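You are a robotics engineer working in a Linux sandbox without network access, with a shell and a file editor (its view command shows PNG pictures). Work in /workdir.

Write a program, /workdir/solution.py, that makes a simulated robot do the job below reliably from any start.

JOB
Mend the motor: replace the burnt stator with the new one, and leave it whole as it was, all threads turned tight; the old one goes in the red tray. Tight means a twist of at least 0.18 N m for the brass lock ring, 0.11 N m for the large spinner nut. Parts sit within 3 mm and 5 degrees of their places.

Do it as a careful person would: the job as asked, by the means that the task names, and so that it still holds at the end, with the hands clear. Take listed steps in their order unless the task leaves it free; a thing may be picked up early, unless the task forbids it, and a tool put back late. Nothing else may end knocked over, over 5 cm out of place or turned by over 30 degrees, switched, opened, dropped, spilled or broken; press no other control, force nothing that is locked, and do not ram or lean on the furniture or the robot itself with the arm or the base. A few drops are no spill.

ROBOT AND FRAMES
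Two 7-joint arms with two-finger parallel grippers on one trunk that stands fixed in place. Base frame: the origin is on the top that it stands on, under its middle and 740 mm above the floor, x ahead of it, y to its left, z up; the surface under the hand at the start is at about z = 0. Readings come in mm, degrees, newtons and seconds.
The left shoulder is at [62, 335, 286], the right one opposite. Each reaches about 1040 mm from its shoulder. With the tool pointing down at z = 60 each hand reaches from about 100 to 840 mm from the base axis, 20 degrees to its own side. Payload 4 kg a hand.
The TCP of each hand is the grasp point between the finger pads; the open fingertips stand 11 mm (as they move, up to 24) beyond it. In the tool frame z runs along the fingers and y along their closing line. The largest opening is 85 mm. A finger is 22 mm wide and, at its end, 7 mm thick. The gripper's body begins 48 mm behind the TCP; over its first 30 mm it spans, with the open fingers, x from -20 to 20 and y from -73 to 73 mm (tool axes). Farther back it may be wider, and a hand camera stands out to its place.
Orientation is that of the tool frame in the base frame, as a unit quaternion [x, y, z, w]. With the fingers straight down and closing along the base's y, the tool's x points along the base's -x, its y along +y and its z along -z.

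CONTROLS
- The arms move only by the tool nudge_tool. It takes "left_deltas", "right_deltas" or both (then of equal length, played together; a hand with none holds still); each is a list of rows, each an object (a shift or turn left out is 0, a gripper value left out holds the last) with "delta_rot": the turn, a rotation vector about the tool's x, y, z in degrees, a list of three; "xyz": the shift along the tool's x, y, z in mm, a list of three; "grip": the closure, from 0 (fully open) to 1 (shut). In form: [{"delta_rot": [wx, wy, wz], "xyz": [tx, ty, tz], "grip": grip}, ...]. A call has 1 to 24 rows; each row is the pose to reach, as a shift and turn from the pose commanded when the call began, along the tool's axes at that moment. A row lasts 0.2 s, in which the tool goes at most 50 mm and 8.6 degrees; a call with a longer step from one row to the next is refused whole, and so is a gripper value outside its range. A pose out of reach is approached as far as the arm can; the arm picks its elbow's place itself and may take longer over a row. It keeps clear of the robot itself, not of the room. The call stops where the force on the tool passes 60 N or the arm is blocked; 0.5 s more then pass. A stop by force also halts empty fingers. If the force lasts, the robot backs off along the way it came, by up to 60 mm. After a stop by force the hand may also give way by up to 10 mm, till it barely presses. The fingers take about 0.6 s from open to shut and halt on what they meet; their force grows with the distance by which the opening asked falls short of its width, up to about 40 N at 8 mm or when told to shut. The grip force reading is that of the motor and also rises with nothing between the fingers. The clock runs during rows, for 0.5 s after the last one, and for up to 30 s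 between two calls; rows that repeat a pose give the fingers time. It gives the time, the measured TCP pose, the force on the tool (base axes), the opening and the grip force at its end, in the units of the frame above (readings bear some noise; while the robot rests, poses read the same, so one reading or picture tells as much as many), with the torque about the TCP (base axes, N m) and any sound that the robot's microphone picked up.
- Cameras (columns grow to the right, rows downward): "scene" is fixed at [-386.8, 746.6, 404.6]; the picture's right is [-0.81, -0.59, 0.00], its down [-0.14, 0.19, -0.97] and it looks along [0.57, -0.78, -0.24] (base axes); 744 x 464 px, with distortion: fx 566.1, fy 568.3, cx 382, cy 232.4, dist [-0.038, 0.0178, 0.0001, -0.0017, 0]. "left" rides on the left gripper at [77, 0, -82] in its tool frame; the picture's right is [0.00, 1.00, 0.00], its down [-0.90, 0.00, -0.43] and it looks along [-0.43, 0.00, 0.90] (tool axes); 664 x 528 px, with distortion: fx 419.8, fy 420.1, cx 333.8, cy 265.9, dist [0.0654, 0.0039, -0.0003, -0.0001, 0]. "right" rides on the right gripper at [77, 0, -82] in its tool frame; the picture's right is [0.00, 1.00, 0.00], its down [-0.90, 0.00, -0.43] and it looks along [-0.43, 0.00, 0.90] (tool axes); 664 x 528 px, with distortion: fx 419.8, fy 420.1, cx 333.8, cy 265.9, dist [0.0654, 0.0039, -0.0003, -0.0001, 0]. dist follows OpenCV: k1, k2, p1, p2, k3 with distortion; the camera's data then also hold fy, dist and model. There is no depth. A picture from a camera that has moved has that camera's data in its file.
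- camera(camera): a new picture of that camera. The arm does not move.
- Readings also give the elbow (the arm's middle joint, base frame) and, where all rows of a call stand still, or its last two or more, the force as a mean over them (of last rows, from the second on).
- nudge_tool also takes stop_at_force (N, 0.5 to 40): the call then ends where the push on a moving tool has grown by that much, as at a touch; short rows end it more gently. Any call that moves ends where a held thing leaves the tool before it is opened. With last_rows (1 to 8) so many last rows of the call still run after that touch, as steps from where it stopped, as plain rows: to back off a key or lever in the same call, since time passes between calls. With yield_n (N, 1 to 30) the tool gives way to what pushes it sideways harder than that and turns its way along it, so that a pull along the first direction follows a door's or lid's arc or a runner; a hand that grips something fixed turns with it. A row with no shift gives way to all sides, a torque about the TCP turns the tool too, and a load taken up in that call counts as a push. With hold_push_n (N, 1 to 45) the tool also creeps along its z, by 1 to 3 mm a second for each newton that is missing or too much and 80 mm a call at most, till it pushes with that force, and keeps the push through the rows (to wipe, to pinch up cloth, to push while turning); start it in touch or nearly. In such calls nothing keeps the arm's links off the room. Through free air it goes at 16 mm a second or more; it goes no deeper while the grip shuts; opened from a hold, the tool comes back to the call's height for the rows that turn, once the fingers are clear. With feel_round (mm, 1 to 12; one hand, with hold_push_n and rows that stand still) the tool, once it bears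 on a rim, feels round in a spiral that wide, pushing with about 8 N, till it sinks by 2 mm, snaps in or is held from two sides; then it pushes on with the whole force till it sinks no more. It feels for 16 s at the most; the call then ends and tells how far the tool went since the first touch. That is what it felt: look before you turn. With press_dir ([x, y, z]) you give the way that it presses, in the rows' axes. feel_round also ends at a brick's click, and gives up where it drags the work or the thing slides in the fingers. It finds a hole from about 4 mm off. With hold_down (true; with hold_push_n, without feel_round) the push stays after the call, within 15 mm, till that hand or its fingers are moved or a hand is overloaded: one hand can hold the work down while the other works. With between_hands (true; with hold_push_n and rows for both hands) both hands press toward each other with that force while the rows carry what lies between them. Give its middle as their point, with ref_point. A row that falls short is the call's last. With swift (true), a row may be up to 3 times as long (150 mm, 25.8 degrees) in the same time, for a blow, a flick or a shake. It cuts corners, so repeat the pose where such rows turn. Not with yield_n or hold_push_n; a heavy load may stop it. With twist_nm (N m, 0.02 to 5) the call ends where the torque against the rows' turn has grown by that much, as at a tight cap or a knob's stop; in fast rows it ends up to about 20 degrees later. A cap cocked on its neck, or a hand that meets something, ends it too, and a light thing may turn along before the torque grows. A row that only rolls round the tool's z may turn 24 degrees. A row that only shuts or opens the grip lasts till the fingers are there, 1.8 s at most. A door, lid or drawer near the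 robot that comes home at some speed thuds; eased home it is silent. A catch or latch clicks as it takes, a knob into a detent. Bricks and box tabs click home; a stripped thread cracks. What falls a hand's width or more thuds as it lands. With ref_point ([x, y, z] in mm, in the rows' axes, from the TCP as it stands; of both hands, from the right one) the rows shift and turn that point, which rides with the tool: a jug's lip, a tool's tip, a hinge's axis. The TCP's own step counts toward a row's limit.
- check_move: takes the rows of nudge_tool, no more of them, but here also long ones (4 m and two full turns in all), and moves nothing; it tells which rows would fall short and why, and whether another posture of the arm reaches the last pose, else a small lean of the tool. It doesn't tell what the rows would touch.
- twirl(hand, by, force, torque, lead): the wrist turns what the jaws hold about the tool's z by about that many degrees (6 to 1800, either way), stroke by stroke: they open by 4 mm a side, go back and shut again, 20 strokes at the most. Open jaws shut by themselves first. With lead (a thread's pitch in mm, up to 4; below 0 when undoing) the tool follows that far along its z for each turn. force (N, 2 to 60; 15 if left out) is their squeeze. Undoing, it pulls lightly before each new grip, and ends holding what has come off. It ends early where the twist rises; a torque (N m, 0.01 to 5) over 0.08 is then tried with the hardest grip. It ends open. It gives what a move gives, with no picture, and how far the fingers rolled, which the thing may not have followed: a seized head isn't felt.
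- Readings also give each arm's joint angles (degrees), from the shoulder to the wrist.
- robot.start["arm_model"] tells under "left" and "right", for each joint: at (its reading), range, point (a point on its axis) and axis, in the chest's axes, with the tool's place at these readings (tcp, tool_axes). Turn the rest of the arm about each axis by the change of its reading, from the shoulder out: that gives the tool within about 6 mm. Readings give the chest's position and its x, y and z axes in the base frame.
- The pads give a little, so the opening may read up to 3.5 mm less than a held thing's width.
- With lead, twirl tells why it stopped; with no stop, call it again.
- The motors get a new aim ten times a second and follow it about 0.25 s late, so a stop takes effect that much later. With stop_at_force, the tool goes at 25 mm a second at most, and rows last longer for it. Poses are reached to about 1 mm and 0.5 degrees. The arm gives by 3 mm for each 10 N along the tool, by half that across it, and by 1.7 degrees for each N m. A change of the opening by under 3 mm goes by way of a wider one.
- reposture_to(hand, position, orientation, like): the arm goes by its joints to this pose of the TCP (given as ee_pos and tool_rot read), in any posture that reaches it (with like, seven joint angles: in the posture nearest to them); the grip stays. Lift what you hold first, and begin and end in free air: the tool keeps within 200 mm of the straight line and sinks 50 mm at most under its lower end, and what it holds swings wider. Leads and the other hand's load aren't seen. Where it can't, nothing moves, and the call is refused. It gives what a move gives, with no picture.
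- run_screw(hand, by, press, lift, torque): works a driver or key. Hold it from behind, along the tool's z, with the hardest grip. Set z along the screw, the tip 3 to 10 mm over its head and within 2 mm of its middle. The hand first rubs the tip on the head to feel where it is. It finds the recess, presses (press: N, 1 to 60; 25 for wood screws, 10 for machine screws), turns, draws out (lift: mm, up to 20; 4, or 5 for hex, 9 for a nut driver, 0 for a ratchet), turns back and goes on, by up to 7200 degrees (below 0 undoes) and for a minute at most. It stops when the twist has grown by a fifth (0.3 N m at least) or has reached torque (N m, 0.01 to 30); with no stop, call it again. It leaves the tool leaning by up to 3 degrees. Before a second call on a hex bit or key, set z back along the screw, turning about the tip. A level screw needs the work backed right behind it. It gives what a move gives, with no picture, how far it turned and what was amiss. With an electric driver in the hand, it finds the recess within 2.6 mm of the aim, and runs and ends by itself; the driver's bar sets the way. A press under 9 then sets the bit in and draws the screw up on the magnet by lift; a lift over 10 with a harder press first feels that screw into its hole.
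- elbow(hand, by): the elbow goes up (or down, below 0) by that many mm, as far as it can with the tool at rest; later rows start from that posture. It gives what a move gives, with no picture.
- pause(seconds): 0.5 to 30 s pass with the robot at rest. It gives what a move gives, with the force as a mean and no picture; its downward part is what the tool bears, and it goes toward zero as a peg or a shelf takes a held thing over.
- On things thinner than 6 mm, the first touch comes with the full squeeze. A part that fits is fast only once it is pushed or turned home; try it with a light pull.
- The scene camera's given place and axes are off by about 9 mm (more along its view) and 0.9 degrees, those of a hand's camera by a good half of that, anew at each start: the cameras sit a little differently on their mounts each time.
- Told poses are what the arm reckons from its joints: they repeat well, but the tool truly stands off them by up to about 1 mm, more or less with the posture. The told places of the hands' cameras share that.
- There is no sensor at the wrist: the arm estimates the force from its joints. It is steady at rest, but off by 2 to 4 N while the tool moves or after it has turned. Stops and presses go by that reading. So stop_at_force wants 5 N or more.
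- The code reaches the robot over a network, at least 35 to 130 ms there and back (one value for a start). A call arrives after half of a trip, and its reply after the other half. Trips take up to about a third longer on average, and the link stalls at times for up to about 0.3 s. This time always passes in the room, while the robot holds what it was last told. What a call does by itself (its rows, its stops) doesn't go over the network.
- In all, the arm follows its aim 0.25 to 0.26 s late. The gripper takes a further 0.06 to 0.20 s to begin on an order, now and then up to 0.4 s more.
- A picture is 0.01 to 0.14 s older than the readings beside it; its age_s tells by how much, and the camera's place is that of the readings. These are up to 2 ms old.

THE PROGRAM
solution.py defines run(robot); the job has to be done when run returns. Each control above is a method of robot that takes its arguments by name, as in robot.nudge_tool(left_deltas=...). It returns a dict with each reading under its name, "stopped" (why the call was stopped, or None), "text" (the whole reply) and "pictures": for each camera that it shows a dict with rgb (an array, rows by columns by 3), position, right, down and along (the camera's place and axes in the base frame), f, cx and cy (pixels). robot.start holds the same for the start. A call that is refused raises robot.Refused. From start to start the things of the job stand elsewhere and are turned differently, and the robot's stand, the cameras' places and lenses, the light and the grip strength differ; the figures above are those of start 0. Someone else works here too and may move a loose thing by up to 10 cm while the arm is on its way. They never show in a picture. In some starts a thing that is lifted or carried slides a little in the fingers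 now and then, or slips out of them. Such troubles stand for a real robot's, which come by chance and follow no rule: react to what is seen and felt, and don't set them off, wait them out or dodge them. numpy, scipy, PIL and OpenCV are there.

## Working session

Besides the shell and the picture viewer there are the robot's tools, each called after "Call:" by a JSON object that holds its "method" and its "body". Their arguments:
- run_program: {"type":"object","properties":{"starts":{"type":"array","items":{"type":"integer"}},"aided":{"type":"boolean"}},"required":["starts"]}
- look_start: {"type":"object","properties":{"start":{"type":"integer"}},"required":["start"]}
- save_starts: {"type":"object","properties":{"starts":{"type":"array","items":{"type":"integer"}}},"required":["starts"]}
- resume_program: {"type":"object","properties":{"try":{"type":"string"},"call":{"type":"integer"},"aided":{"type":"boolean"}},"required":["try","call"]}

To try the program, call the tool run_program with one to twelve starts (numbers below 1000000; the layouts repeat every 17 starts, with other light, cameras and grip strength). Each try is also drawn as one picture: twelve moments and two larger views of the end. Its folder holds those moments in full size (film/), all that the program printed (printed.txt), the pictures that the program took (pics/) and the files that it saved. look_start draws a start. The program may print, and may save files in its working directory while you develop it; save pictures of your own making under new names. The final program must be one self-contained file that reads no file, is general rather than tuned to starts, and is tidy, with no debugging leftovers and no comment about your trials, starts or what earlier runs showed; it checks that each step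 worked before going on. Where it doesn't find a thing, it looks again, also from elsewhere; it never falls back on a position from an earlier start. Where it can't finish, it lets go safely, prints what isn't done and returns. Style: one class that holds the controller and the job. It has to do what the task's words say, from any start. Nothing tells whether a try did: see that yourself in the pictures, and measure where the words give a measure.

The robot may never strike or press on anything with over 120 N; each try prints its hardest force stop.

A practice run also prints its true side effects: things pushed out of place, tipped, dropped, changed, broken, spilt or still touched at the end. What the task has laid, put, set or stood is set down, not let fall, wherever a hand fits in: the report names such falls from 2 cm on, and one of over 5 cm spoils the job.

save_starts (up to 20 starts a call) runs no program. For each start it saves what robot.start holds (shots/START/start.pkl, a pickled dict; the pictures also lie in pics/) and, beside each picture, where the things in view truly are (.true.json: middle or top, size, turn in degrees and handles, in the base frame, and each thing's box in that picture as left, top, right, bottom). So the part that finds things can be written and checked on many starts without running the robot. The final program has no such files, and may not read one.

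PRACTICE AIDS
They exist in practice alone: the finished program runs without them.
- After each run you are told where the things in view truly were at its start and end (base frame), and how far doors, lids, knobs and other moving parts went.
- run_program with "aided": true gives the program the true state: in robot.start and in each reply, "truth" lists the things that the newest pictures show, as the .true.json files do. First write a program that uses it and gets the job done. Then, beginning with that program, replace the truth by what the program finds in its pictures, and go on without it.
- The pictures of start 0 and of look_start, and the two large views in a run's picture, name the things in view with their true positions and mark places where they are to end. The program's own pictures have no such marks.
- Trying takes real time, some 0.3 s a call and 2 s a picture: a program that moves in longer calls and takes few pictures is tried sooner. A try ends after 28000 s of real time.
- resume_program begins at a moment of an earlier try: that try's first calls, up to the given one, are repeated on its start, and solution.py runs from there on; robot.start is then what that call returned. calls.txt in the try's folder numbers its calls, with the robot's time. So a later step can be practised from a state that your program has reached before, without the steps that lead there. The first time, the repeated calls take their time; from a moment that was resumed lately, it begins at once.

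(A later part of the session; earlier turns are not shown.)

```bash
cd /workdir; ls; ls dev; ls runs | tail -20; wc -l dev/main.py; sed -n 1,420p dev/main.py
```

```text
dev
pics
runs
shots
solution.py
start0
cal.pkl
cover.py
e1.py
e2.py
e3.py
e4.py
e5.py
e6.py
ed.py
geo.py
kin.py
lib.py
main.py
main_v1.py
mc.py
odd.py
off.py
replay.py
seg.sh
sheet.py
sim.py
sum.sh
t1.py
t2.py
t3.py
t4.py
t5.py
t6.py
t7.py
t8.py
wrap.py
026_start43
026_start44
026_start45
026_start46
026_start48
027_start51
027_start52
027_start53
027_start54
027_start55
027_start56
027_start57
027_start58
027_start59
027_start60
027_start61
027_start65
028_start54
028_start56
028_start59
1131 dev/main.py
"""Mend the motor: swap the burnt stator for the new one and build the motor up again.

The left hand does the work. The rotor (bell, propeller, washer and spinner nut) comes off
as one piece; then follow the lock ring, the spacer collar and the stator.

Lengths are mm and angles degrees, in the base frame. A pose is (x, y, z, heading, tilt): the
TCP, the direction in which the hand camera stands out, and the lean of the fingers toward it.
"""
from contextlib import suppress
from itertools import product
from types import SimpleNamespace as Record

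import cv2
import numpy as np
from scipy import ndimage
from scipy.optimize import least_squares
from scipy.spatial.transform import Rotation

UP = np.array([0.0, 0.0, 1.0])
RAISE = np.array([0.0, 0.0, 1.0, 0.0, 0.0])
ROLL = np.array([0.0, 0.0, 0.0, 1.0, 0.0])

FULL_GAP = 85.0
PAD_HALF_WIDTH = 11.0
CAMERA_MOUNT = np.array([77.0, 0.0, -82.0])
WRIST_BEHIND_TCP = 309.0

SCREWS = np.array([[42.0, 57.0, 10.5], [42.0, -57.0, 10.5], [-42.0, -57.0, 10.5], [-42.0, 57.0, 10.5]])
PLATE_TOP = 10.0
POST_TOP = 73.0
THREAD_PITCH = 1.0
THREAD_TURNS = 3
RING_TIGHT = 0.18
NUT_TIGHT = 0.11
NUT_FLATS = 7.5
BLADE_LENGTH = 100.0
BLADE_LEVEL = 49.0
ROTOR_GRIPS = (0, 15, -15, 30, -30, 180, 165, -165, 150, -150)
TRAY_HALF = (65.0, 50.0)
TRAY_FLOOR = 4.0
TRAY_RIM = 28.0
LEAFLET_HALF_WIDTH = 210.0
LEAFLET_DEPTH = 193.0
LEAFLET_TOP = np.array([153.0, 0.0, 265.0])

MAP_CORNER = np.array([-250.0, -550.0])
MAP_CELL = 2.0
MAP_SHAPE = (525, 625)
MARGINS = np.array([2, 4, 6, 10, 14, 20, 28, 36])
CEILING = 480.0
LOOK_HEIGHT = 85.0
CARRY_HEIGHT = 22.0
SURVEY = [(350, 380, 380, -80, 15), (290, 110, 380, -90, 15), (160, -100, 380, -90, 15)]
SECOND_SURVEY = [(300, -200, 380, 0, 15), (140, -100, 380, 60, 15), (300, 60, 380, 0, 15), (380, 330, 380, 60, 15)]


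class MotorMender:
    """The controller and the job."""

    def __init__(self, robot):
        self.robot = robot
        self.reply = robot.start
        chest = np.array(robot.start['chest position'])
        self.shoulders = {hand: chest + model['point'][0] * (1 - UP)
                          for hand, model in robot.start['arm_model'].items() if hand in ('left', 'right')}
        self.hand = 'left'
        self.at = None
        self.gap = FULL_GAP
        self.held = self.grasp = self.seen_in_hand = None
        self.heard = ''
        self.mount_error = np.zeros(6)
        self.white = np.ones(3)
        self.random = np.random.default_rng(0)
        self.cells = np.dstack([*(np.indices(MAP_SHAPE) * MAP_CELL + MAP_CORNER[:, None, None]), np.zeros(MAP_SHAPE)])
        self.bare = np.zeros(MAP_SHAPE, bool)
        self.motor = self.leaflet = self.tray = None
        self.first_yaw = self.rotor_grip = None
        self.rotor = self.part('rotor', 24.5, 82, seat=37, grip=24, face=40, edges=(24.5,), tint='red', band=(20, 24))
        self.ring = self.part('lock ring', 13, 9, seat=63, grip=1, face=9, edges=(7.2, 13), tint='brass', band=(8, 12))
        self.collar = self.part('collar', 12.5, 6, seat=57, grip=1, face=6, edges=(7.5, 12.5), tint='pale', band=(8, 12))
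        self.burnt = self.part('burnt stator', 20, 18, seat=39, grip=2, face=18, edges=(7, 10.5, 19), tint='dark', band=(11, 18))
        self.fresh = self.part('new stator', 20, 18, seat=39, grip=2, face=18, edges=(7, 10.5, 17.7), tint='copper', band=(11, 17))
        self.parts = [self.rotor, self.ring, self.collar, self.burnt, self.fresh]

    @staticmethod
    def part(name, radius, height, **looks):
        """A round part. Heights count from its foot: grip for the fingertips, face for the face
        that is seen, with its round edges and its coloured band. seat is the foot's level on the post."""
        return Record(name=name, radius=radius, height=height, foot=None, yaw=0.0,
                      mounted=False, on_rim=False, fittings=0, **looks)

    # ---------------------------------------------------------------- geometry

    @staticmethod
    def frame(pose):
        """The tool's orientation at one pose or at many."""
        pose = np.asarray(pose, float)
        return Rotation.from_euler('ZY', pose[..., 3:5] + [-180, 180], degrees=True)

    @staticmethod
    def turned(points, yaw):
        """Points turned about the vertical."""
        x, y, z = np.moveaxis(np.asarray(points, float), -1, 0)
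        c, s = np.cos(np.radians(yaw)), np.sin(np.radians(yaw))
        return np.stack(np.broadcast_arrays(c * x - s * y, s * x + c * y, z), -1)

    @staticmethod
    def wrapped(angle, period=360):
        return (angle + period / 2) % period - period / 2

    @staticmethod
    def span(vectors):
        """Horizontal length."""
        return np.hypot(vectors[..., 0], vectors[..., 1])

    @staticmethod
    def fingertip(gap):
        """How far the fingertips stand beyond the TCP at this opening."""
        return np.sqrt(57.15 ** 2 - (gap / 2 - 5.6) ** 2) - 32.9

    def bearing(self, point):
        """The direction of a point from the working arm's shoulder."""
        away = np.asarray(point)[..., :3] - self.shoulders[self.hand]
        return np.degrees(np.arctan2(away[..., 1], away[..., 0]))

    def local(self, thing, points):
        return self.turned(points - thing.centre, -thing.yaw)

    def over(self, thing, points, half):
        """Whether points lie over a rectangle round a thing's centre."""
        return (np.abs(self.local(thing, points)[..., :2]) < half).all(-1)

    def grounded(self, point):
        """The place under a point where a loose part would rest."""
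        level = 0.0
        if self.over(self.motor, point, (50, 65)):
            level = PLATE_TOP
        elif self.tray and self.over(self.tray, point, TRAY_HALF):
            level = TRAY_FLOOR
        return np.array([point[0], point[1], level])

    # ---------------------------------------------------------------- arm control

    def reading(self, name):
        return np.array(self.reply[f'{self.hand}_{name}'], float)

    def measured(self):
        """The pose that the arm reports, with its heading counted from the arm's own direction."""
        position = self.reading('ee_pos')
        axes = Rotation.from_quat(self.reading('tool_rot')).as_matrix()
        heading = np.degrees(np.arctan2(axes[0, 1], -axes[1, 1]))
        near = self.bearing(position) if self.at is None else self.at[3]
        return np.r_[position, near + self.wrapped(heading - near), np.degrees(np.arctan2(axes[2, 0], -axes[2, 2]))]

    def sync(self):
        """Take the measured pose as the one that the next rows count from."""
        self.at = self.measured()
        self.axes = Rotation.from_quat(self.reading('tool_rot'))

    def nudge(self, poses, **options):
        """Play one row for each pose; tell whether all were reached."""
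        back = self.axes.inv()
        rows = [{'xyz': back.apply(pose[:3] - self.at[:3]).tolist(),
                 'delta_rot': (back * self.frame(pose)).as_rotvec(degrees=True).tolist(),
                 'grip': float(1 - self.gap / FULL_GAP)} for pose in poses]
        self.reply = self.robot.nudge_tool(**{f'{self.hand}_deltas': rows}, **options)
        self.heard += ''.join(line for line in self.reply['text'].splitlines() if line.startswith('heard'))
        if self.reply['stopped'] and 'stop_at_force' in options:
            self.at = np.r_[poses[-1][:2], self.reading('ee_pos')[2], poses[-1][3:]]
            return False
        if self.reply['stopped'] or 'out of reach' in self.reply['text']:
            self.at = poses[len(poses) // 2]
            self.sync()
            return False
        self.at, self.axes = np.array(poses[-1]), self.frame(poses[-1])
        return True

    def move(self, path, step=25.0, swing=7.0, **options):
        """Go to a pose, or through several, in rows of at most step mm and swing degrees."""
        path = np.vstack([self.at, path])
        legs = np.diff(path, axis=0)
        rows = np.maximum(np.linalg.norm(legs[:, :3], axis=1) / step, np.linalg.norm(legs[:, 3:], axis=1) / swing)
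        rows = np.r_[0, np.cumsum(rows + 1e-6)]
        marks = np.r_[np.linspace(0, rows[-1], int(rows[-1]) + 2)[1:], rows[-1]]
        poses = np.stack([np.interp(marks, rows, column) for column in path.T], 1)
        return all(self.nudge(chunk, **options) for chunk in np.array_split(poses, (len(poses) + 23) // 24))

    def trim(self):
        """In free air, draw the pose that the rows count from a little toward the measured one."""
        error = (self.axes.inv() * Rotation.from_quat(self.reading('tool_rot'))).as_rotvec()
        self.axes = self.axes * Rotation.from_rotvec(0.3 * error)
        self.at = self.at + 0.3 * (self.measured() - self.at)

    def set_gap(self, gap):
        if gap != self.gap:
            self.gap = gap
            self.nudge([self.at])

    def feel(self, level, force):
        """Go straight up or down toward a level until something really resists; tell whether it was reached."""
        goal = self.at + RAISE * (level - self.at[2])
        while True:
            before = self.at[2]
            if self.move(goal, step=2.5, stop_at_force=force):
                return True
            if abs(self.at[2] - level) > abs(before - level) - 1:
                return False

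    def reposture(self, hand, pose):
        """Draw a hand up and back, then bring its arm to a pose with the elbow upright."""
        self.hand, self.at, self.gap = hand, None, FULL_GAP
        self.sync()
        self.move(self.at + RAISE * max(0, pose[2] - self.at[2]))
        self.move(np.r_[min(self.at[0], 380), self.at[1:]])
        turn = self.bearing(pose)
        self.reply = self.robot.reposture_to(
            hand=hand, position=[float(value) for value in pose[:3]], orientation=self.frame(pose).as_quat().tolist(),
            like=[float(-turn), 5.0, 0.0, 85.0, 0.0, 90.0, float(turn - pose[3])])
        self.at = None
        self.sync()
        if np.linalg.norm(self.at[:3] - pose[:3]) > 20:
            raise RuntimeError(f'the {hand} arm did not reach its starting posture')

    # ---------------------------------------------------------------- keeping clear

    def relief(self, skip=()):
        """Height maps of everything that the hand must not touch, widened by each of MARGINS."""
        cells, tall = self.cells, 2000.0
        x, y = cells[..., 0], cells[..., 1]
        shapes = [(self.span(cells) < 51, 76.0),
                  ((np.abs(y) < 20) & (x < 15), 110 + (15 - x) * 4)]
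        if 'bracket' not in skip:
            shapes.append(((np.abs(y) < 25) & (x < 80), 113.0))
        for shoulder, back in product(self.shoulders.values(), (0, 16)):
            shapes.append((self.span(cells - shoulder + [back, 0, 0]) < 49, tall))
        if self.leaflet:
            deep, wide, _ = np.moveaxis(self.local(self.leaflet, cells), -1, 0)
            shapes.append(((np.abs(wide) < LEAFLET_HALF_WIDTH + 3) & (deep > -2) & (deep < LEAFLET_DEPTH),
                           np.minimum(deep / LEAFLET_TOP[0], 1) * LEAFLET_TOP[2] + 8))
        if self.tray:
            walls = self.over(self.tray, cells, TRAY_HALF) & ~self.over(self.tray, cells, np.subtract(TRAY_HALF, 6))
            shapes.append((walls, TRAY_RIM + 2))
        if self.motor:
            shapes.append((self.over(self.motor, cells, (50, 65)), PLATE_TOP))
            if 'post' not in skip:
                away = self.span(cells - self.motor.centre)
                shapes += [(away < 25, 22.0), (away < 8, POST_TOP)]
        for part in self.parts:
            if part.foot is None or part is self.held or part.name in skip or (part.mounted and 'post' in skip):
                continue
            shapes.append((self.span(cells - part.foot) < part.radius, part.foot[2] + part.height))
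            if part is self.rotor:
                blades = self.over(Record(centre=part.foot, yaw=part.yaw), cells, (BLADE_LENGTH + 2, 12))
                shapes.append((blades, part.foot[2] + BLADE_LEVEL + 6))
        height = np.zeros(MAP_SHAPE, np.float32)
        for inside, top in shapes:
            np.maximum(height, top, out=height, where=inside, casting='unsafe')
        maps = []
        for more in np.diff(MARGINS, prepend=0):
            size = 2 * int(more / MAP_CELL) + 1
            height = cv2.dilate(height, cv2.getStructuringElement(cv2.MORPH_ELLIPSE, (size, size)))
            maps.append(height)
        return np.stack(maps)

    def hand_points(self, gap):
        """Points on the underside of the gripper, its camera and the wrist, in the tool frame."""
        tip, half = self.fingertip(gap), gap / 2
        finger = [(11, half, tip), (11, half + 8, tip), (12, half + 15, tip - 18), (13, half + 23, tip - 32),
                  (20, half + 8, tip - 38), (14, half + 31, tip - 44), (16, max(half + 31, 64), -58)]
        points = [(x * wide, side * y, z) for (wide, y, z), x, side in product(finger, (-1, 0, 1), (-1, 1))]
        points += [(x, y, -62) for x, y in product(range(-30, 31, 15), range(-42, 43, 14))]
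        points += [(x, y, -68) for x, y in product(range(48, 105, 14), range(-24, 25, 12))]
        points += [(x, y, -145) for x, y in product((30, 55, 80), (-47, 47))]
        rings = ((40, -84, 20), (47, -135, 20), (47, -220, 30), (47, -WRIST_BEHIND_TCP, 30))
        return np.vstack([points, *(self.turned([radius, 0, z], np.arange(0, 360, step)) for radius, z, step in rings)])

    def load_points(self):
        """Points on the underside of the held part, in the tool frame."""
        part = self.held
        points = [np.zeros((1, 3)), self.turned([part.radius, 0, 0], np.arange(0, 360, 30)),
                  self.turned([part.radius / 2, 0, 0], np.arange(0, 360, 60))]
        if part is self.rotor:
            blades = list(product(np.linspace(-BLADE_LENGTH, BLADE_LENGTH, 21), (-8, 8), [BLADE_LEVEL - 5]))
            points.append(self.turned(blades, part.yaw))
        return self.frame(self.grasp).inv().apply(np.vstack(points) + part.foot + UP - self.grasp[:3])

    def body(self, gap=None):
        """The hand as it is, or opened to a gap, with what it holds."""
        if self.held is None:
            return self.hand_points(gap or self.gap)
        return np.vstack([self.hand_points(gap or 2 * self.held.radius), self.load_points()])

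    def lowest(self, poses, body, maps, levels):
        """For each pose, the lowest TCP height at which the body clears the map of the given level."""
        points = body.astype(np.float32) @ self.frame(poses).as_matrix().astype(np.float32).transpose(0, 2, 1)
        i, j = (np.clip((points[..., k] + (poses[:, k, None] - MAP_CORNER[k])) / MAP_CELL + 0.5,
                        0, MAP_SHAPE[k] - 1).astype(int) for k in (0, 1))
        return (maps[np.reshape(levels, (-1, 1)), i, j] - points[..., 2]).max(1)

    def reachable(self, poses):
        """Whether the elbow and the wrist's roll stay within their ranges, and the forearm ahead of the mast."""
        wrist = poses[:, :3] - self.frame(poses).apply(UP) * WRIST_BEHIND_TCP
        arm, bearing = wrist - self.shoulders[self.hand], self.bearing(wrist)
        stretch = np.linalg.norm(arm, axis=1)
        return ((stretch > 258) & (stretch < 710) & (self.span(arm) > 170) & (np.abs(poses[:, 3] - bearing) < 155)
                & ((bearing > wrist[:, 1] / 30 - 96) | (wrist[:, 1] > 90)))

    def slack(self, poses, body, skip=()):
        """The widest of MARGINS that the body keeps at each pose; 0 where it touches or can't get there."""
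        maps = self.relief(skip)
        slack = np.zeros(len(poses))
        free = np.flatnonzero(self.reachable(poses))
        for level, margin in enumerate(MARGINS):
            if len(free):
                free = free[self.lowest(poses[free], body, maps, level) <= poses[free, 2]]
                slack[free] = margin
        return slack

    def best_pose(self, poses, body, purpose, skip=(), enough=14, cost=0.0):
        """Of these poses, a roomy and upright one that is near the present heading."""
        slack = self.slack(poses, body, skip)
        if not slack.any():
            raise RuntimeError(f'there is no room to {purpose}')
        cost = (cost + 0.3 * np.abs(poses[:, 4]) + 0.004 * np.abs(poses[:, 3] - self.at[3])
                + 0.005 * np.abs(poses[:, 3] - self.bearing(poses)) - np.minimum(slack, enough))
        return poses[np.argmin(np.where(slack > 0, cost, np.inf))]

    def route(self, goal):
        """A short, low and free path from here to a pose."""
        maps, body, start = self.relief(), self.body(), self.at

        def paths(bends, count):
            along = np.linspace(0, 1, count)[:, None]
            along = along - 0.1 * np.sin(2 * np.pi * along)
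            poses = start + (goal - start) * along + np.sin(np.pi * along * [1, 2]) @ bends
            lengths = np.linalg.norm(np.diff(poses, axis=1)[..., [0, 1, 3, 4]], axis=2)
            gone = np.pad(np.cumsum(lengths, 1), ((0, 0), (1, 0)))
            margin = np.minimum(2 + 0.25 * np.minimum(gone, gone[:, -1:] - gone), 14)
            levels = np.searchsorted(MARGINS, margin, 'right') - 1
            floor = self.lowest(poses.reshape(-1, 5), body, maps, levels).reshape(margin.shape)
            squeeze = np.zeros(margin.shape)
            while (narrow := (floor > CEILING) & (levels > 0)).any():
                levels[narrow] -= 1
                squeeze[narrow] += 1
                floor[narrow] = self.lowest(poses[narrow], body, maps, levels[narrow])
            floor = np.maximum(floor + 0.7 * margin, min(start[2], goal[2]) if self.held else poses[..., 2])
            floor[:, [0, -1]] = np.maximum(floor[:, [0, -1]], [start[2], goal[2]])
            blocked = floor > CEILING
            floor = np.minimum(np.maximum.accumulate(floor, 1), np.maximum.accumulate(floor[:, ::-1], 1)[:, ::-1])
            poses[..., 2] = np.minimum(floor[:, None] - 1.5 * np.abs(gone[:, None] - gone[..., None]), CEILING).max(2)
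            blocked[:, 1:-1] |= ~self.reachable(poses.reshape(-1, 5)).reshape(margin.shape)[:, 1:-1]
            effort = 1 + poses[..., 2] / 150 + squeeze ** 2
            return poses, (lengths * effort[:, 1:]).sum(1) + 3 * floor.max(1) + 2000 * blocked.sum(1)

        best = np.zeros((2, 5))
        for count in (28, 56, 84):
            for spread in (1.0, 0.5, 0.2):
                bends = best + self.random.normal(size=(100, 2, 5)) * [[120, 120, 0, 50, 4], [50, 50, 0, 25, 4]] * spread
                bends[..., 4] *= bool(abs(start[4]) + abs(goal[4]) > 2)
                bends[0] = best
                best = bends[np.argmin(paths(bends, count)[1])]
            path = paths(best[None], 200)[0][0]
            if path[:, 2].max() < CEILING:
                return np.vstack([path, goal])
        raise RuntimeError('there is no free way for the hand')

    def raise_elbow(self, limit):
        """Stand the elbow up again if it has swung out sideways by more than a limit."""
        side = self.turned(self.reading('elbow') - self.shoulders[self.hand], -self.bearing(self.at))[1]
        if abs(side) > limit:
            self.reply = self.robot.elbow(hand=self.hand, by=300)

    def travel(self, goal):
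        """Bring the hand to a pose in free air; tell whether it got there with its load."""
        goal, loaded = np.array(goal, float), self.held is not None
        for _ in range(3):
            distance = np.linalg.norm((goal - self.at) * (1 - RAISE))
            for leg in np.array_split(self.route(goal), int(distance / 220) + 1) if distance > 4 else [goal]:
                arrived = self.move(leg, step=18 if loaded else 28)
                if loaded and not self.holding():
                    return False
                if not arrived:
                    break
                self.raise_elbow(140)
            else:
                self.trim()
                return True
            self.move(self.at + 30 * RAISE)
            self.raise_elbow(50)
        raise RuntimeError('the arm was stopped on its way')

    # ---------------------------------------------------------------- seeing

    def look(self):
        """A picture from the working hand, tied to the pose that the arm reports."""
        picture = self.robot.camera(camera=self.hand)['pictures'][self.hand]
        tool = Rotation.from_quat(self.reading('tool_rot'))
        return Record(picture=picture, tool=tool, gap=float(self.reading('finger_gap')),
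                      position=self.reading('ee_pos') + tool.apply(CAMERA_MOUNT),
                      axes=np.array([picture['right'], picture['down'], picture['along']]).T)

    def project(self, view, points):
        """The pixels of points, and whether they are in the picture and clear of the fingers."""
        lens = view.picture
        rays = points - (view.position + view.axes @ self.mount_error[:3])
        seen = rays @ (view.axes @ Rotation.from_rotvec(self.mount_error[3:], degrees=True).as_matrix())
        x, y = (seen[..., k] / np.maximum(seen[..., 2], 1) for k in (0, 1))
        k1, k2, p1, p2, k3 = lens.get('dist', np.zeros(5))
        r2 = np.minimum(x * x + y * y, 2)
        bulge = 1 + r2 * (k1 + r2 * (k2 + r2 * k3))
        u = lens['cx'] + lens['f'] * (x * bulge + 2 * p1 * x * y + p2 * (r2 + 2 * x * x))
        v = lens['cy'] + lens.get('fy', lens['f']) * (y * bulge + p1 * (r2 + 2 * y * y) + 2 * p2 * x * y)
        rows, columns = lens['rgb'].shape[:2]
        back, side, ahead = np.moveaxis(rays @ view.tool.as_matrix() * [-1, 1, 1], -1, 0)
        hidden = ((ahead * 62 < back * (84 + self.fingertip(view.gap)))
                  & (np.abs(side * 80 + back * self.mount_error[0]) > back * view.gap / 2))
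        return np.stack([u, v], -1), (r2 < 2) & (u > 0) & (u < columns - 1) & (v > 0) & (v < rows - 1) & ~hidden

    def colours(self, view, points):
        """The balanced colours that a picture shows at a grid of points, and which of them it shows."""
```

```bash
cd /workdir; sed -n 420,780p dev/main.py
```

```text
        """The balanced colours that a picture shows at a grid of points, and which of them it shows."""
        pixels, seen = self.project(view, points)
        image = (view.picture['rgb'] / self.white).astype(np.float32)
        pixels = np.clip(pixels, -1, 4000).astype(np.float32)
        return cv2.remap(image, pixels, None, cv2.INTER_LINEAR, borderMode=cv2.BORDER_REPLICATE), seen

    @staticmethod
    def patch(centre, half, cell):
        """A level square grid of points."""
        steps = np.arange(-round(half / cell), round(half / cell) + 1) * cell
        return centre + np.dstack([*np.meshgrid(steps, steps, indexing='ij'), np.zeros((len(steps),) * 2)])

    @staticmethod
    def peak(score, points):
        """The place and the value of a score's highest point."""
        i, j = np.unravel_index(np.argmax(score), score.shape)
        near = np.s_[max(i - 2, 0):i + 3, max(j - 2, 0):j + 3]
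        weights = np.maximum(score[near] - np.median(score[near]), 0) + 1e-9
        return np.tensordot(weights, points[near], 2) / weights.sum(), float(score[i, j])

    @staticmethod
    def tinted(image, tint, cell=MAP_CELL):
        """Where an image has one of the colours of the job's things."""
        hue, saturation, value = cv2.split(cv2.cvtColor(cv2.GaussianBlur(image, (0, 0), 0.8), cv2.COLOR_RGB2HSV))
        if tint in ('pale', 'dark'):
            size = 2 * int((20 if tint == 'pale' else 36) / cell) + 1
            around = cv2.medianBlur(np.clip(value, 0, 255).astype(np.uint8), min(size, 255))
            return (value > 1.12 * around) & (saturation < 0.3) if tint == 'pale' else value < np.maximum(0.7 * around, 42)
        low, high = {'red': (-25, 13), 'copper': (13, 34), 'brass': (33, 62)}[tint]
        return ((hue - low) % 360 < high - low) & (saturation > 0.42) & (value > 35)

    def spot(self, view, part, foot, reach):
        """Where a picture shows a part's foot within reach of a place, or None."""
        cell = 0.3 if reach < 30 else 1.0
        points = self.patch(foot + UP * part.face, reach + part.radius + 18, cell)
        image, seen = self.colours(view, points)
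        offsets = self.patch(np.zeros(3), part.radius + 14, cell)
        radius, angle = self.span(offsets), np.arctan2(offsets[..., 1], offsets[..., 0])

        def mean(field, weights, factor=1.0):
            return cv2.filter2D(field.astype(np.float32), -1, (weights * factor / weights.sum()).astype(np.float32))

        smooth = cv2.GaussianBlur(np.log(image + 12), (0, 0), max(0.4 / cell, 0.7))
        dx, dy = np.gradient(smooth, cell, axis=(0, 1))
        power = (dx * dx + dy * dy).sum(2) + 1e-9
        weight = 1 / (power + 0.12 * np.sqrt(power))
        rims = sum(np.exp(-0.5 * ((radius - edge) / (0.7 * cell)) ** 2) / edge for edge in part.edges)
        roundness = (mean((dx * dx - dy * dy).sum(2) * weight, rims, np.cos(2 * angle))
                     + mean((2 * dx * dy).sum(2) * weight, rims, np.sin(2 * angle)))
        tint = self.tinted(image, part.tint, cell)
        band = (radius > part.band[0]) & (radius < part.band[1])
        colour = mean(tint, band) - mean(tint & seen, np.abs(radius - part.radius - 10) < 4)
        likely = (roundness == ndimage.maximum_filter(roundness, int(3 / cell) | 1)) & (self.span(points - foot) <= reach)
        if part is not self.held:
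            on_post = self.span(points - self.motor.centre) < 3
            likely &= (mean(seen, band) > 0.7) & ((colour > 0.3) | (on_post & (roundness > 0.53)))
        place, score = self.peak(roundness * ndimage.maximum_filter(likely, 5), points)
        return place - UP * part.face if score > 0.15 else None

    def propeller_yaw(self, view):
        """The direction of the blades that is nearest to the one last known."""
        yaws = self.rotor.yaw + np.arange(-90.0, 90.0)
        along = np.r_[-90:-32:3, 33:91:3]
        shades, seen = [], True
        for side in (-13, -3, 3, 13):
            line = np.stack(np.broadcast_arrays(along, side, BLADE_LEVEL), 1)
            image, shown = self.colours(view, self.rotor.foot + self.turned(line, yaws[:, None]))
            shades.append(np.log(image[..., [0, 2]].mean(2) + 12))
            seen = seen & shown
        ridge = np.clip(np.minimum(shades[1] - shades[0], shades[2] - shades[3]), 0, 0.3) * seen
        score = ndimage.gaussian_filter1d(ridge.sum(1), 2, mode='wrap')
        return yaws[np.argmax(score)] if score.max() > 0.5 else None

    def screw_map(self, view, centre, half, cell):
        """How much each point round a place looks like a screw head of the motor's plate."""
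        points = self.patch(centre, half + 6, cell)
        image, seen = self.colours(view, points)
        template = np.clip((self.span(self.patch(np.zeros(3), 6, cell)) - 4) / 0.8 + 0.5, 0, 1).astype(np.float32)
        match = cv2.matchTemplate(image.mean(2), template, cv2.TM_CCOEFF_NORMED)
        return np.pad(match, len(template) // 2) * ndimage.minimum_filter(seen, len(template)), points

    def find_motor(self, views):
        """The red bell that has the plate's four screws round it."""
        best, found = 2.0, None
        for view in views:
            level = np.r_[view.position[:2], self.rotor.seat + self.rotor.face]
            points = self.patch(level, 360, MAP_CELL)
            image, seen = self.colours(view, points)
            red = ndimage.gaussian_filter((self.tinted(image, 'red') & seen).astype(float), 8)
            for bell in points[(red == ndimage.maximum_filter(red, 25)) & (red > 0.08) & (red < 0.6)]:
                match, grid = self.screw_map(view, np.r_[bell[:2], SCREWS[0, 2]], 100, 1.0)
                match = ndimage.gaussian_filter(ndimage.maximum_filter(match, 5), 1)
                for yaw in range(-90, 90, 2):
                    shifts = np.round(self.turned(SCREWS, yaw)[:, :2]).astype(int)
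                    votes = sum(np.roll(match, -shift, (0, 1)) ** 2 for shift in shifts)
                    centre, score = self.peak(votes * (self.span(grid - bell) < 25), grid)
                    if score > best:
                        best, found = score, Record(centre=centre * (1 - UP), yaw=yaw)
        return found

    def find_leaflet(self, views):
        """The middle of the leaflet's foot and the way it leans, from its bright outline."""
        across, slope = np.array([0.0, 1.0, 0.0]), LEAFLET_TOP / np.linalg.norm(LEAFLET_TOP)
        edges = [(across * wide, slope) for wide in np.linspace(-190, 190, 10)]
        edges += [(across * side * LEAFLET_HALF_WIDTH + slope * high, -across * side)
                  for side, high in product((-1, 1), np.linspace(20, 200, 5))]
        edges += [(across * side * LEAFLET_HALF_WIDTH + [deep, 0, 0], -across * side)
                  for side, deep in product((-1, 1), np.linspace(30, 170, 3))]
        outline, inward = np.array(edges).transpose(1, 0, 2)
        best = np.array([[330.0, 0.0, 0.0]])
        for step, counts, keep in ((16, (13, 25, 9), 60), (5.3, (2, 2, 2), 20), (1.5, (2, 2, 2), 1)):
            axes = [np.arange(-count, count + 1) * step * scale for count, scale in zip(counts, (1, 1, 0.3))]
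            guesses = (best[:, None] + np.array(list(product(*axes)))).reshape(-1, 3)
            total = 0
            for view in views:
                (inner, seen_in), (outer, seen_out) = (
                    self.colours(view, guesses[:, None] * (1 - UP) + self.turned(outline + inward * shift, guesses[:, 2:]))
                    for shift in (0.8 * step + 2, -0.8 * step - 2))
                contrast = np.log((inner.min(2) + 12) / (outer.min(2) + 12))
                total = total + np.clip(contrast, -0.7, 0.7) * (seen_in & seen_out)
            foot, sides = total[:, :10].sum(1), total[:, 10:].sum(1)
            order = np.argsort(-np.maximum(foot, 0) * sides)[:keep]
            best = guesses[order]
        return Record(centre=best[0] * (1 - UP), yaw=best[0, 2]) if min(foot[order], sides[order]) > 2.5 else None

    def find_tray(self, views):
        """The red rectangle of the tray's size."""
        best, found = 16.0, None
        for view in views:
            image, seen = self.colours(view, self.cells + UP * (TRAY_RIM - 2))
            red = (self.tinted(image, 'red') & seen).astype(np.uint8)
            for contour in cv2.findContours(red.T.copy(), cv2.RETR_EXTERNAL, cv2.CHAIN_APPROX_SIMPLE)[0]:
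                middle, sides, yaw = cv2.minAreaRect(contour)
                misfit = np.abs(np.sort(sides)[::-1] * MAP_CELL - np.multiply(TRAY_HALF, 2)).max()
                if misfit < best:
                    best = misfit
                    found = Record(centre=np.r_[MAP_CORNER + np.multiply(middle, MAP_CELL), 0],
                                   yaw=yaw + 90 * (sides[1] > sides[0]))
        return found

    def tray_stands(self, view):
        """Whether, ahead of the held part, a picture shows the tray's red where it was and none beside it."""
        points = self.patch(self.tray.centre + UP * (TRAY_RIM - 2), 130, MAP_CELL)
        image, seen = self.colours(view, points)
        red = self.tinted(image, 'red')
        seen &= self.turned(points - self.at[:3], -self.at[3])[..., 0] > 8
        inside = seen & self.over(self.tray, points, np.subtract(TRAY_HALF, 6))
        outside = seen & ~self.over(self.tray, points, np.add(TRAY_HALF, 10))
        return (red & inside).sum() > 0.85 * inside.sum() and (red & outside).sum() < 0.08 * inside.sum()

    def find_loose(self, views, part):
        """A part that lies anywhere in these pictures."""
        for view in views:
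            rough = self.spot(view, part, view.position * (1 - UP), 0.75 * view.position[2] + 40)
            foot = None if rough is None else self.spot(view, part, self.grounded(rough), 10)
            if foot is not None:
                return foot
        return None

    def map_bench(self, views):
        """Mark where some picture shows the bare bench, which has the commonest colour."""
        for view in views:
            image, seen = self.colours(view, self.cells)
            shade = np.log(cv2.GaussianBlur(image, (0, 0), 1.5) + 5)
            chroma = shade - shade.mean(2, keepdims=True)
            middling = seen & (shade.mean(2) < np.log(100))
            bench = np.median(chroma[middling], axis=0)
            self.bare |= seen & (np.linalg.norm(chroma - bench, axis=2) < 0.65 * np.linalg.norm(bench))

    def calibrate(self, views):
        """Fit the camera's seat on the hand and the motor's place to the screws seen in these pictures."""
        sightings = []
        for view, screw in product(views, SCREWS):
            place, score = self.peak(*self.screw_map(view, self.motor.centre + self.turned(screw, self.motor.yaw), 18, 0.3))
            if score > 0.85:
                sightings.append((view, screw, self.project(view, place)[0]))

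        def misfit(values):
            self.mount_error, self.motor = values[:6], Record(centre=np.r_[values[6:8], 0], yaw=values[8])
            errors = [self.project(view, self.motor.centre + self.turned(screw, self.motor.yaw))[0] - pixel
                      for view, screw, pixel in sightings]
            return np.concatenate([values[:3] / 15, values[3:6] / 1.5, *errors])

        if len(sightings) < 3:
            raise RuntimeError("the screws of the motor's plate were not seen")
        values = np.r_[self.mount_error, self.motor.centre[:2], self.motor.yaw]
        for loss in ('soft_l1', 'cauchy'):
            values = least_squares(misfit, values, loss=loss).x
        return int((np.linalg.norm(misfit(values)[6:].reshape(-1, 2), axis=1) < 1).sum())

    def look_from(self, pose):
        self.travel(pose)
        return self.look()

    def look_down(self, point, height, heading=None):
        """Look at a place from about this far above it, from a side where the hand has room."""
        headings = self.bearing(point) + np.arange(-150, 151, 10)
        poses = np.array([np.r_[point + UP * (height + more) + self.turned([-back, 0, 0], turn), turn, 0]
                          for more, back, turn in product((0, 40, 90, 160, 240), (0, 50, 100), headings)])
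        wanted = self.at[3] if heading is None else heading
        cost = 0.1 * np.linalg.norm(poses[:, :3] - point - UP * height, axis=1) + 0.1 * np.abs(poses[:, 3] - wanted)
        return self.look_from(self.best_pose(poses, self.body(), 'look', cost=cost))

    def survey(self):
        """Find the things of the job, and measure the motor's axis and the camera's seat."""
        self.reposture('right', (150, -650, 400, -100, 0))
        self.reposture('left', (350, 280, 400, -80, 0))
        views = []
        for poses in (SURVEY, SECOND_SURVEY):
            views += [self.look_from(pose) for pose in poses]
            self.motor, self.leaflet, self.tray = self.find_motor(views), self.find_leaflet(views), self.find_tray(views)
            missing = [name for name in ('motor', 'leaflet', 'tray') if not getattr(self, name)]
            if not missing:
                break
        else:
            raise RuntimeError(f'the {missing[0]} was not found')
        self.calibrate(views)
        self.note_mounted(self.rotor)
        close = []
        for turn, height in ((0, 240), (-70, 170), (10, 160), (100, 170)):
            close.append(self.look_down(self.motor.centre, height, self.bearing(self.motor.centre) + turn))
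            agreeing = self.calibrate(views + close)
        if agreeing < 10:
            raise RuntimeError("the motor's axis could not be measured")
        plate = self.motor.centre + self.turned([[(x, y, PLATE_TOP) for y in range(-44, 45, 4)] for x in (-46, 46)], self.motor.yaw)
        samples = [self.colours(view, plate) for view in close]
        self.white = np.median(np.vstack([image[seen] for image, seen in samples]), axis=0) / [100, 100, 105]
        self.leaflet = self.find_leaflet(views + close[:1]) or self.leaflet
        self.tray = self.find_tray(views) or self.tray
        self.map_bench(views)
        for part in (self.burnt, self.collar, self.ring, self.rotor):
            self.note_mounted(part)
        self.rotor.yaw = self.first_yaw = next((yaw for yaw in map(self.propeller_yaw, close) if yaw is not None), None)
        if self.first_yaw is None:
            raise RuntimeError('the propeller was not seen')
        self.fresh.foot = self.find_loose(close[:1] + views[::-1], self.fresh)
        if self.fresh.foot is None:
            self.search(self.fresh, self.motor.centre - [0, 120, 0])

    def note_mounted(self, part):
        part.foot, part.mounted = self.motor.centre + UP * part.seat, True

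    def views_round(self, near, height):
        """One new picture after another: first of a place from three sides, then of the whole bench."""
        near = near[:3] * (1 - UP)
        self.move(self.at + RAISE * max(0, 150 - self.at[2]))
        if not self.holding():
            self.set_gap(FULL_GAP)
        for more, turn in ((0, 0), (0, 90), (80, -80)):
            yield self.look_down(near, height + more, self.bearing(near) + turn)
        for pose in SURVEY[::-1] + SECOND_SURVEY[::-1]:
            yield self.look_from(pose)

    def search(self, part, near):
        """Find a part that is not where it was: it may have fallen on the post or lie anywhere."""
        part.foot, part.mounted = None, False
        seat = self.motor.centre + UP * part.seat
        for view in self.views_round(near, 200):
            if self.span(near[:3] - seat) < 20 and self.spot(view, part, seat, 3) is not None:
                self.note_mounted(part)
            else:
                part.foot = self.find_loose([view], part)
            if part.foot is not None:
                if part is self.rotor:
                    part.yaw = self.propeller_yaw(view) or part.yaw
                return
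        raise RuntimeError(f'the {part.name} was not found')

    def search_tray(self):
        for view in self.views_round(self.tray.centre, 240):
            if tray := self.find_tray([view]):
                self.tray = tray
                return
        raise RuntimeError('the red tray was not found again')

    # ---------------------------------------------------------------- handling

    @staticmethod
    def opening(part):
        return 2 * part.radius + 14

    def grips(self, part):
        return abs(self.reading('finger_gap') + 1 - (part.height if part.on_rim else 2 * part.radius)) < 4

    def holding(self):
        """Whether the held part is still gripped as it was. If it has slipped and the fingers
        have caught it by another place, it is lowered until it rests before they open."""
        part = self.held
        if part and not self.grips(part):
            self.held, part.foot, part.mounted = None, None, False
            if self.reading('finger_gap') > 3:
                self.feel(self.fingertip(0) + 1, 7)
                self.set_gap(self.opening(part))
        return self.held is not None

    def grasp_poses(self, part, headings, tilts=(0,), offsets=(0,)):
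        """The poses that put the pads round a part, which lies so far off their middles.
        Those are left out in which leaning pads would cover too little of its side."""
        heading, tilt, offset = np.array(list(product(headings, tilts, offsets)), float).T
        uncovered = (PAD_HALF_WIDTH + offset * np.sign(tilt)) * np.abs(np.sin(np.radians(tilt)))
        poses = np.c_[part.foot + np.outer(part.grip + uncovered, UP), heading, tilt]
        poses[:, :3] -= self.frame(poses).apply(np.outer(offset, [1, 0, 0]) + UP * self.fingertip(2 * part.radius))
        return poses[uncovered <= (part.face - part.grip) / 2]

    def carry_poses(self, feet, headings, leans=(0,)):
        """The poses that put the held part, upright or leaning so much, with its foot at one of these places."""
        poses = np.array([(*foot, heading, lean) for foot, heading, lean in product(feet, headings, leans)], float)
        poses[:, 2] += self.held.radius * np.abs(np.sin(np.radians(poses[:, 4])))
        poses[:, 4] += self.grasp[4]
        poses[:, :3] += poses[:, :3] - self.carried(self.held.foot, poses)
        return poses

    def carried(self, point, pose):
        """Where a point of the held part, given as it was when gripped, is with the hand at a pose."""
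        return pose[..., :3] + (self.frame(pose) * self.frame(self.grasp).inv()).apply(point - self.grasp[:3])

    def headings(self, point, step=10):
        return self.bearing(point) + np.arange(-150, 151, step)

    def reach_down(self, part, pose):
        """Lower the open fingers round a part; tell whether they got there untouched."""
        return (self.move(pose + RAISE * (part.face - part.grip + 5), step=15)
                and (self.feel(pose[2], 12) or self.at[2] < pose[2] + 1.5))

    def close_on(self, part):
        """Shut the fingers on a part and note how it sits in them; tell whether it is held.
        One that has fallen and stands on its rim is pinched by its faces."""
        self.set_gap(0)
        part.on_rim = not part.mounted and part is not self.rotor and 2 < self.reading('finger_gap') < part.height + 3
        if not self.grips(part):
            self.set_gap(self.opening(part))
            return False
        self.held, self.grasp = part, self.measured()
        self.seen_in_hand = self.spot(self.look(), part, part.foot, 8)
        return True

    def slid(self):
        """Whether the held part has shifted in the fingers since they shut on it; less strict after each new grip."""
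        part = self.held
        first = part.foot if self.seen_in_hand is None else self.seen_in_hand
        expected = self.carried(first, self.measured())
        seen = self.spot(self.look(), part, expected, 10)
        shift = 10 if seen is None else max(self.span(seen - expected), self.span(first - part.foot) / 2)
        part.fittings += 1
        return shift > 1.3 * part.fittings

    def let_go(self, foot):
        """Open the fingers from a part that rests at a place, and rise to where it can be seen."""
        part, self.held = self.held, None
        part.foot, part.mounted = foot, False
        part.yaw += self.at[3] - self.grasp[3]
        self.set_gap(self.opening(part))
        if part.on_rim:
            self.tip_over(part)
        self.move(self.at + RAISE * LOOK_HEIGHT, step=15)

    def tip_over(self, part):
        """Lay a part that stands on its rim between the open fingers flat, by pushing its top with one of them."""
        start = self.at + RAISE * 1.4 * part.radius
        ways = self.turned([0, 1, 0], self.at[3] + np.array([0, 180]))
        ends = start + np.pad(ways, ((0, 0), (0, 2))) * (self.gap / 2 + 0.7 * part.radius)
```

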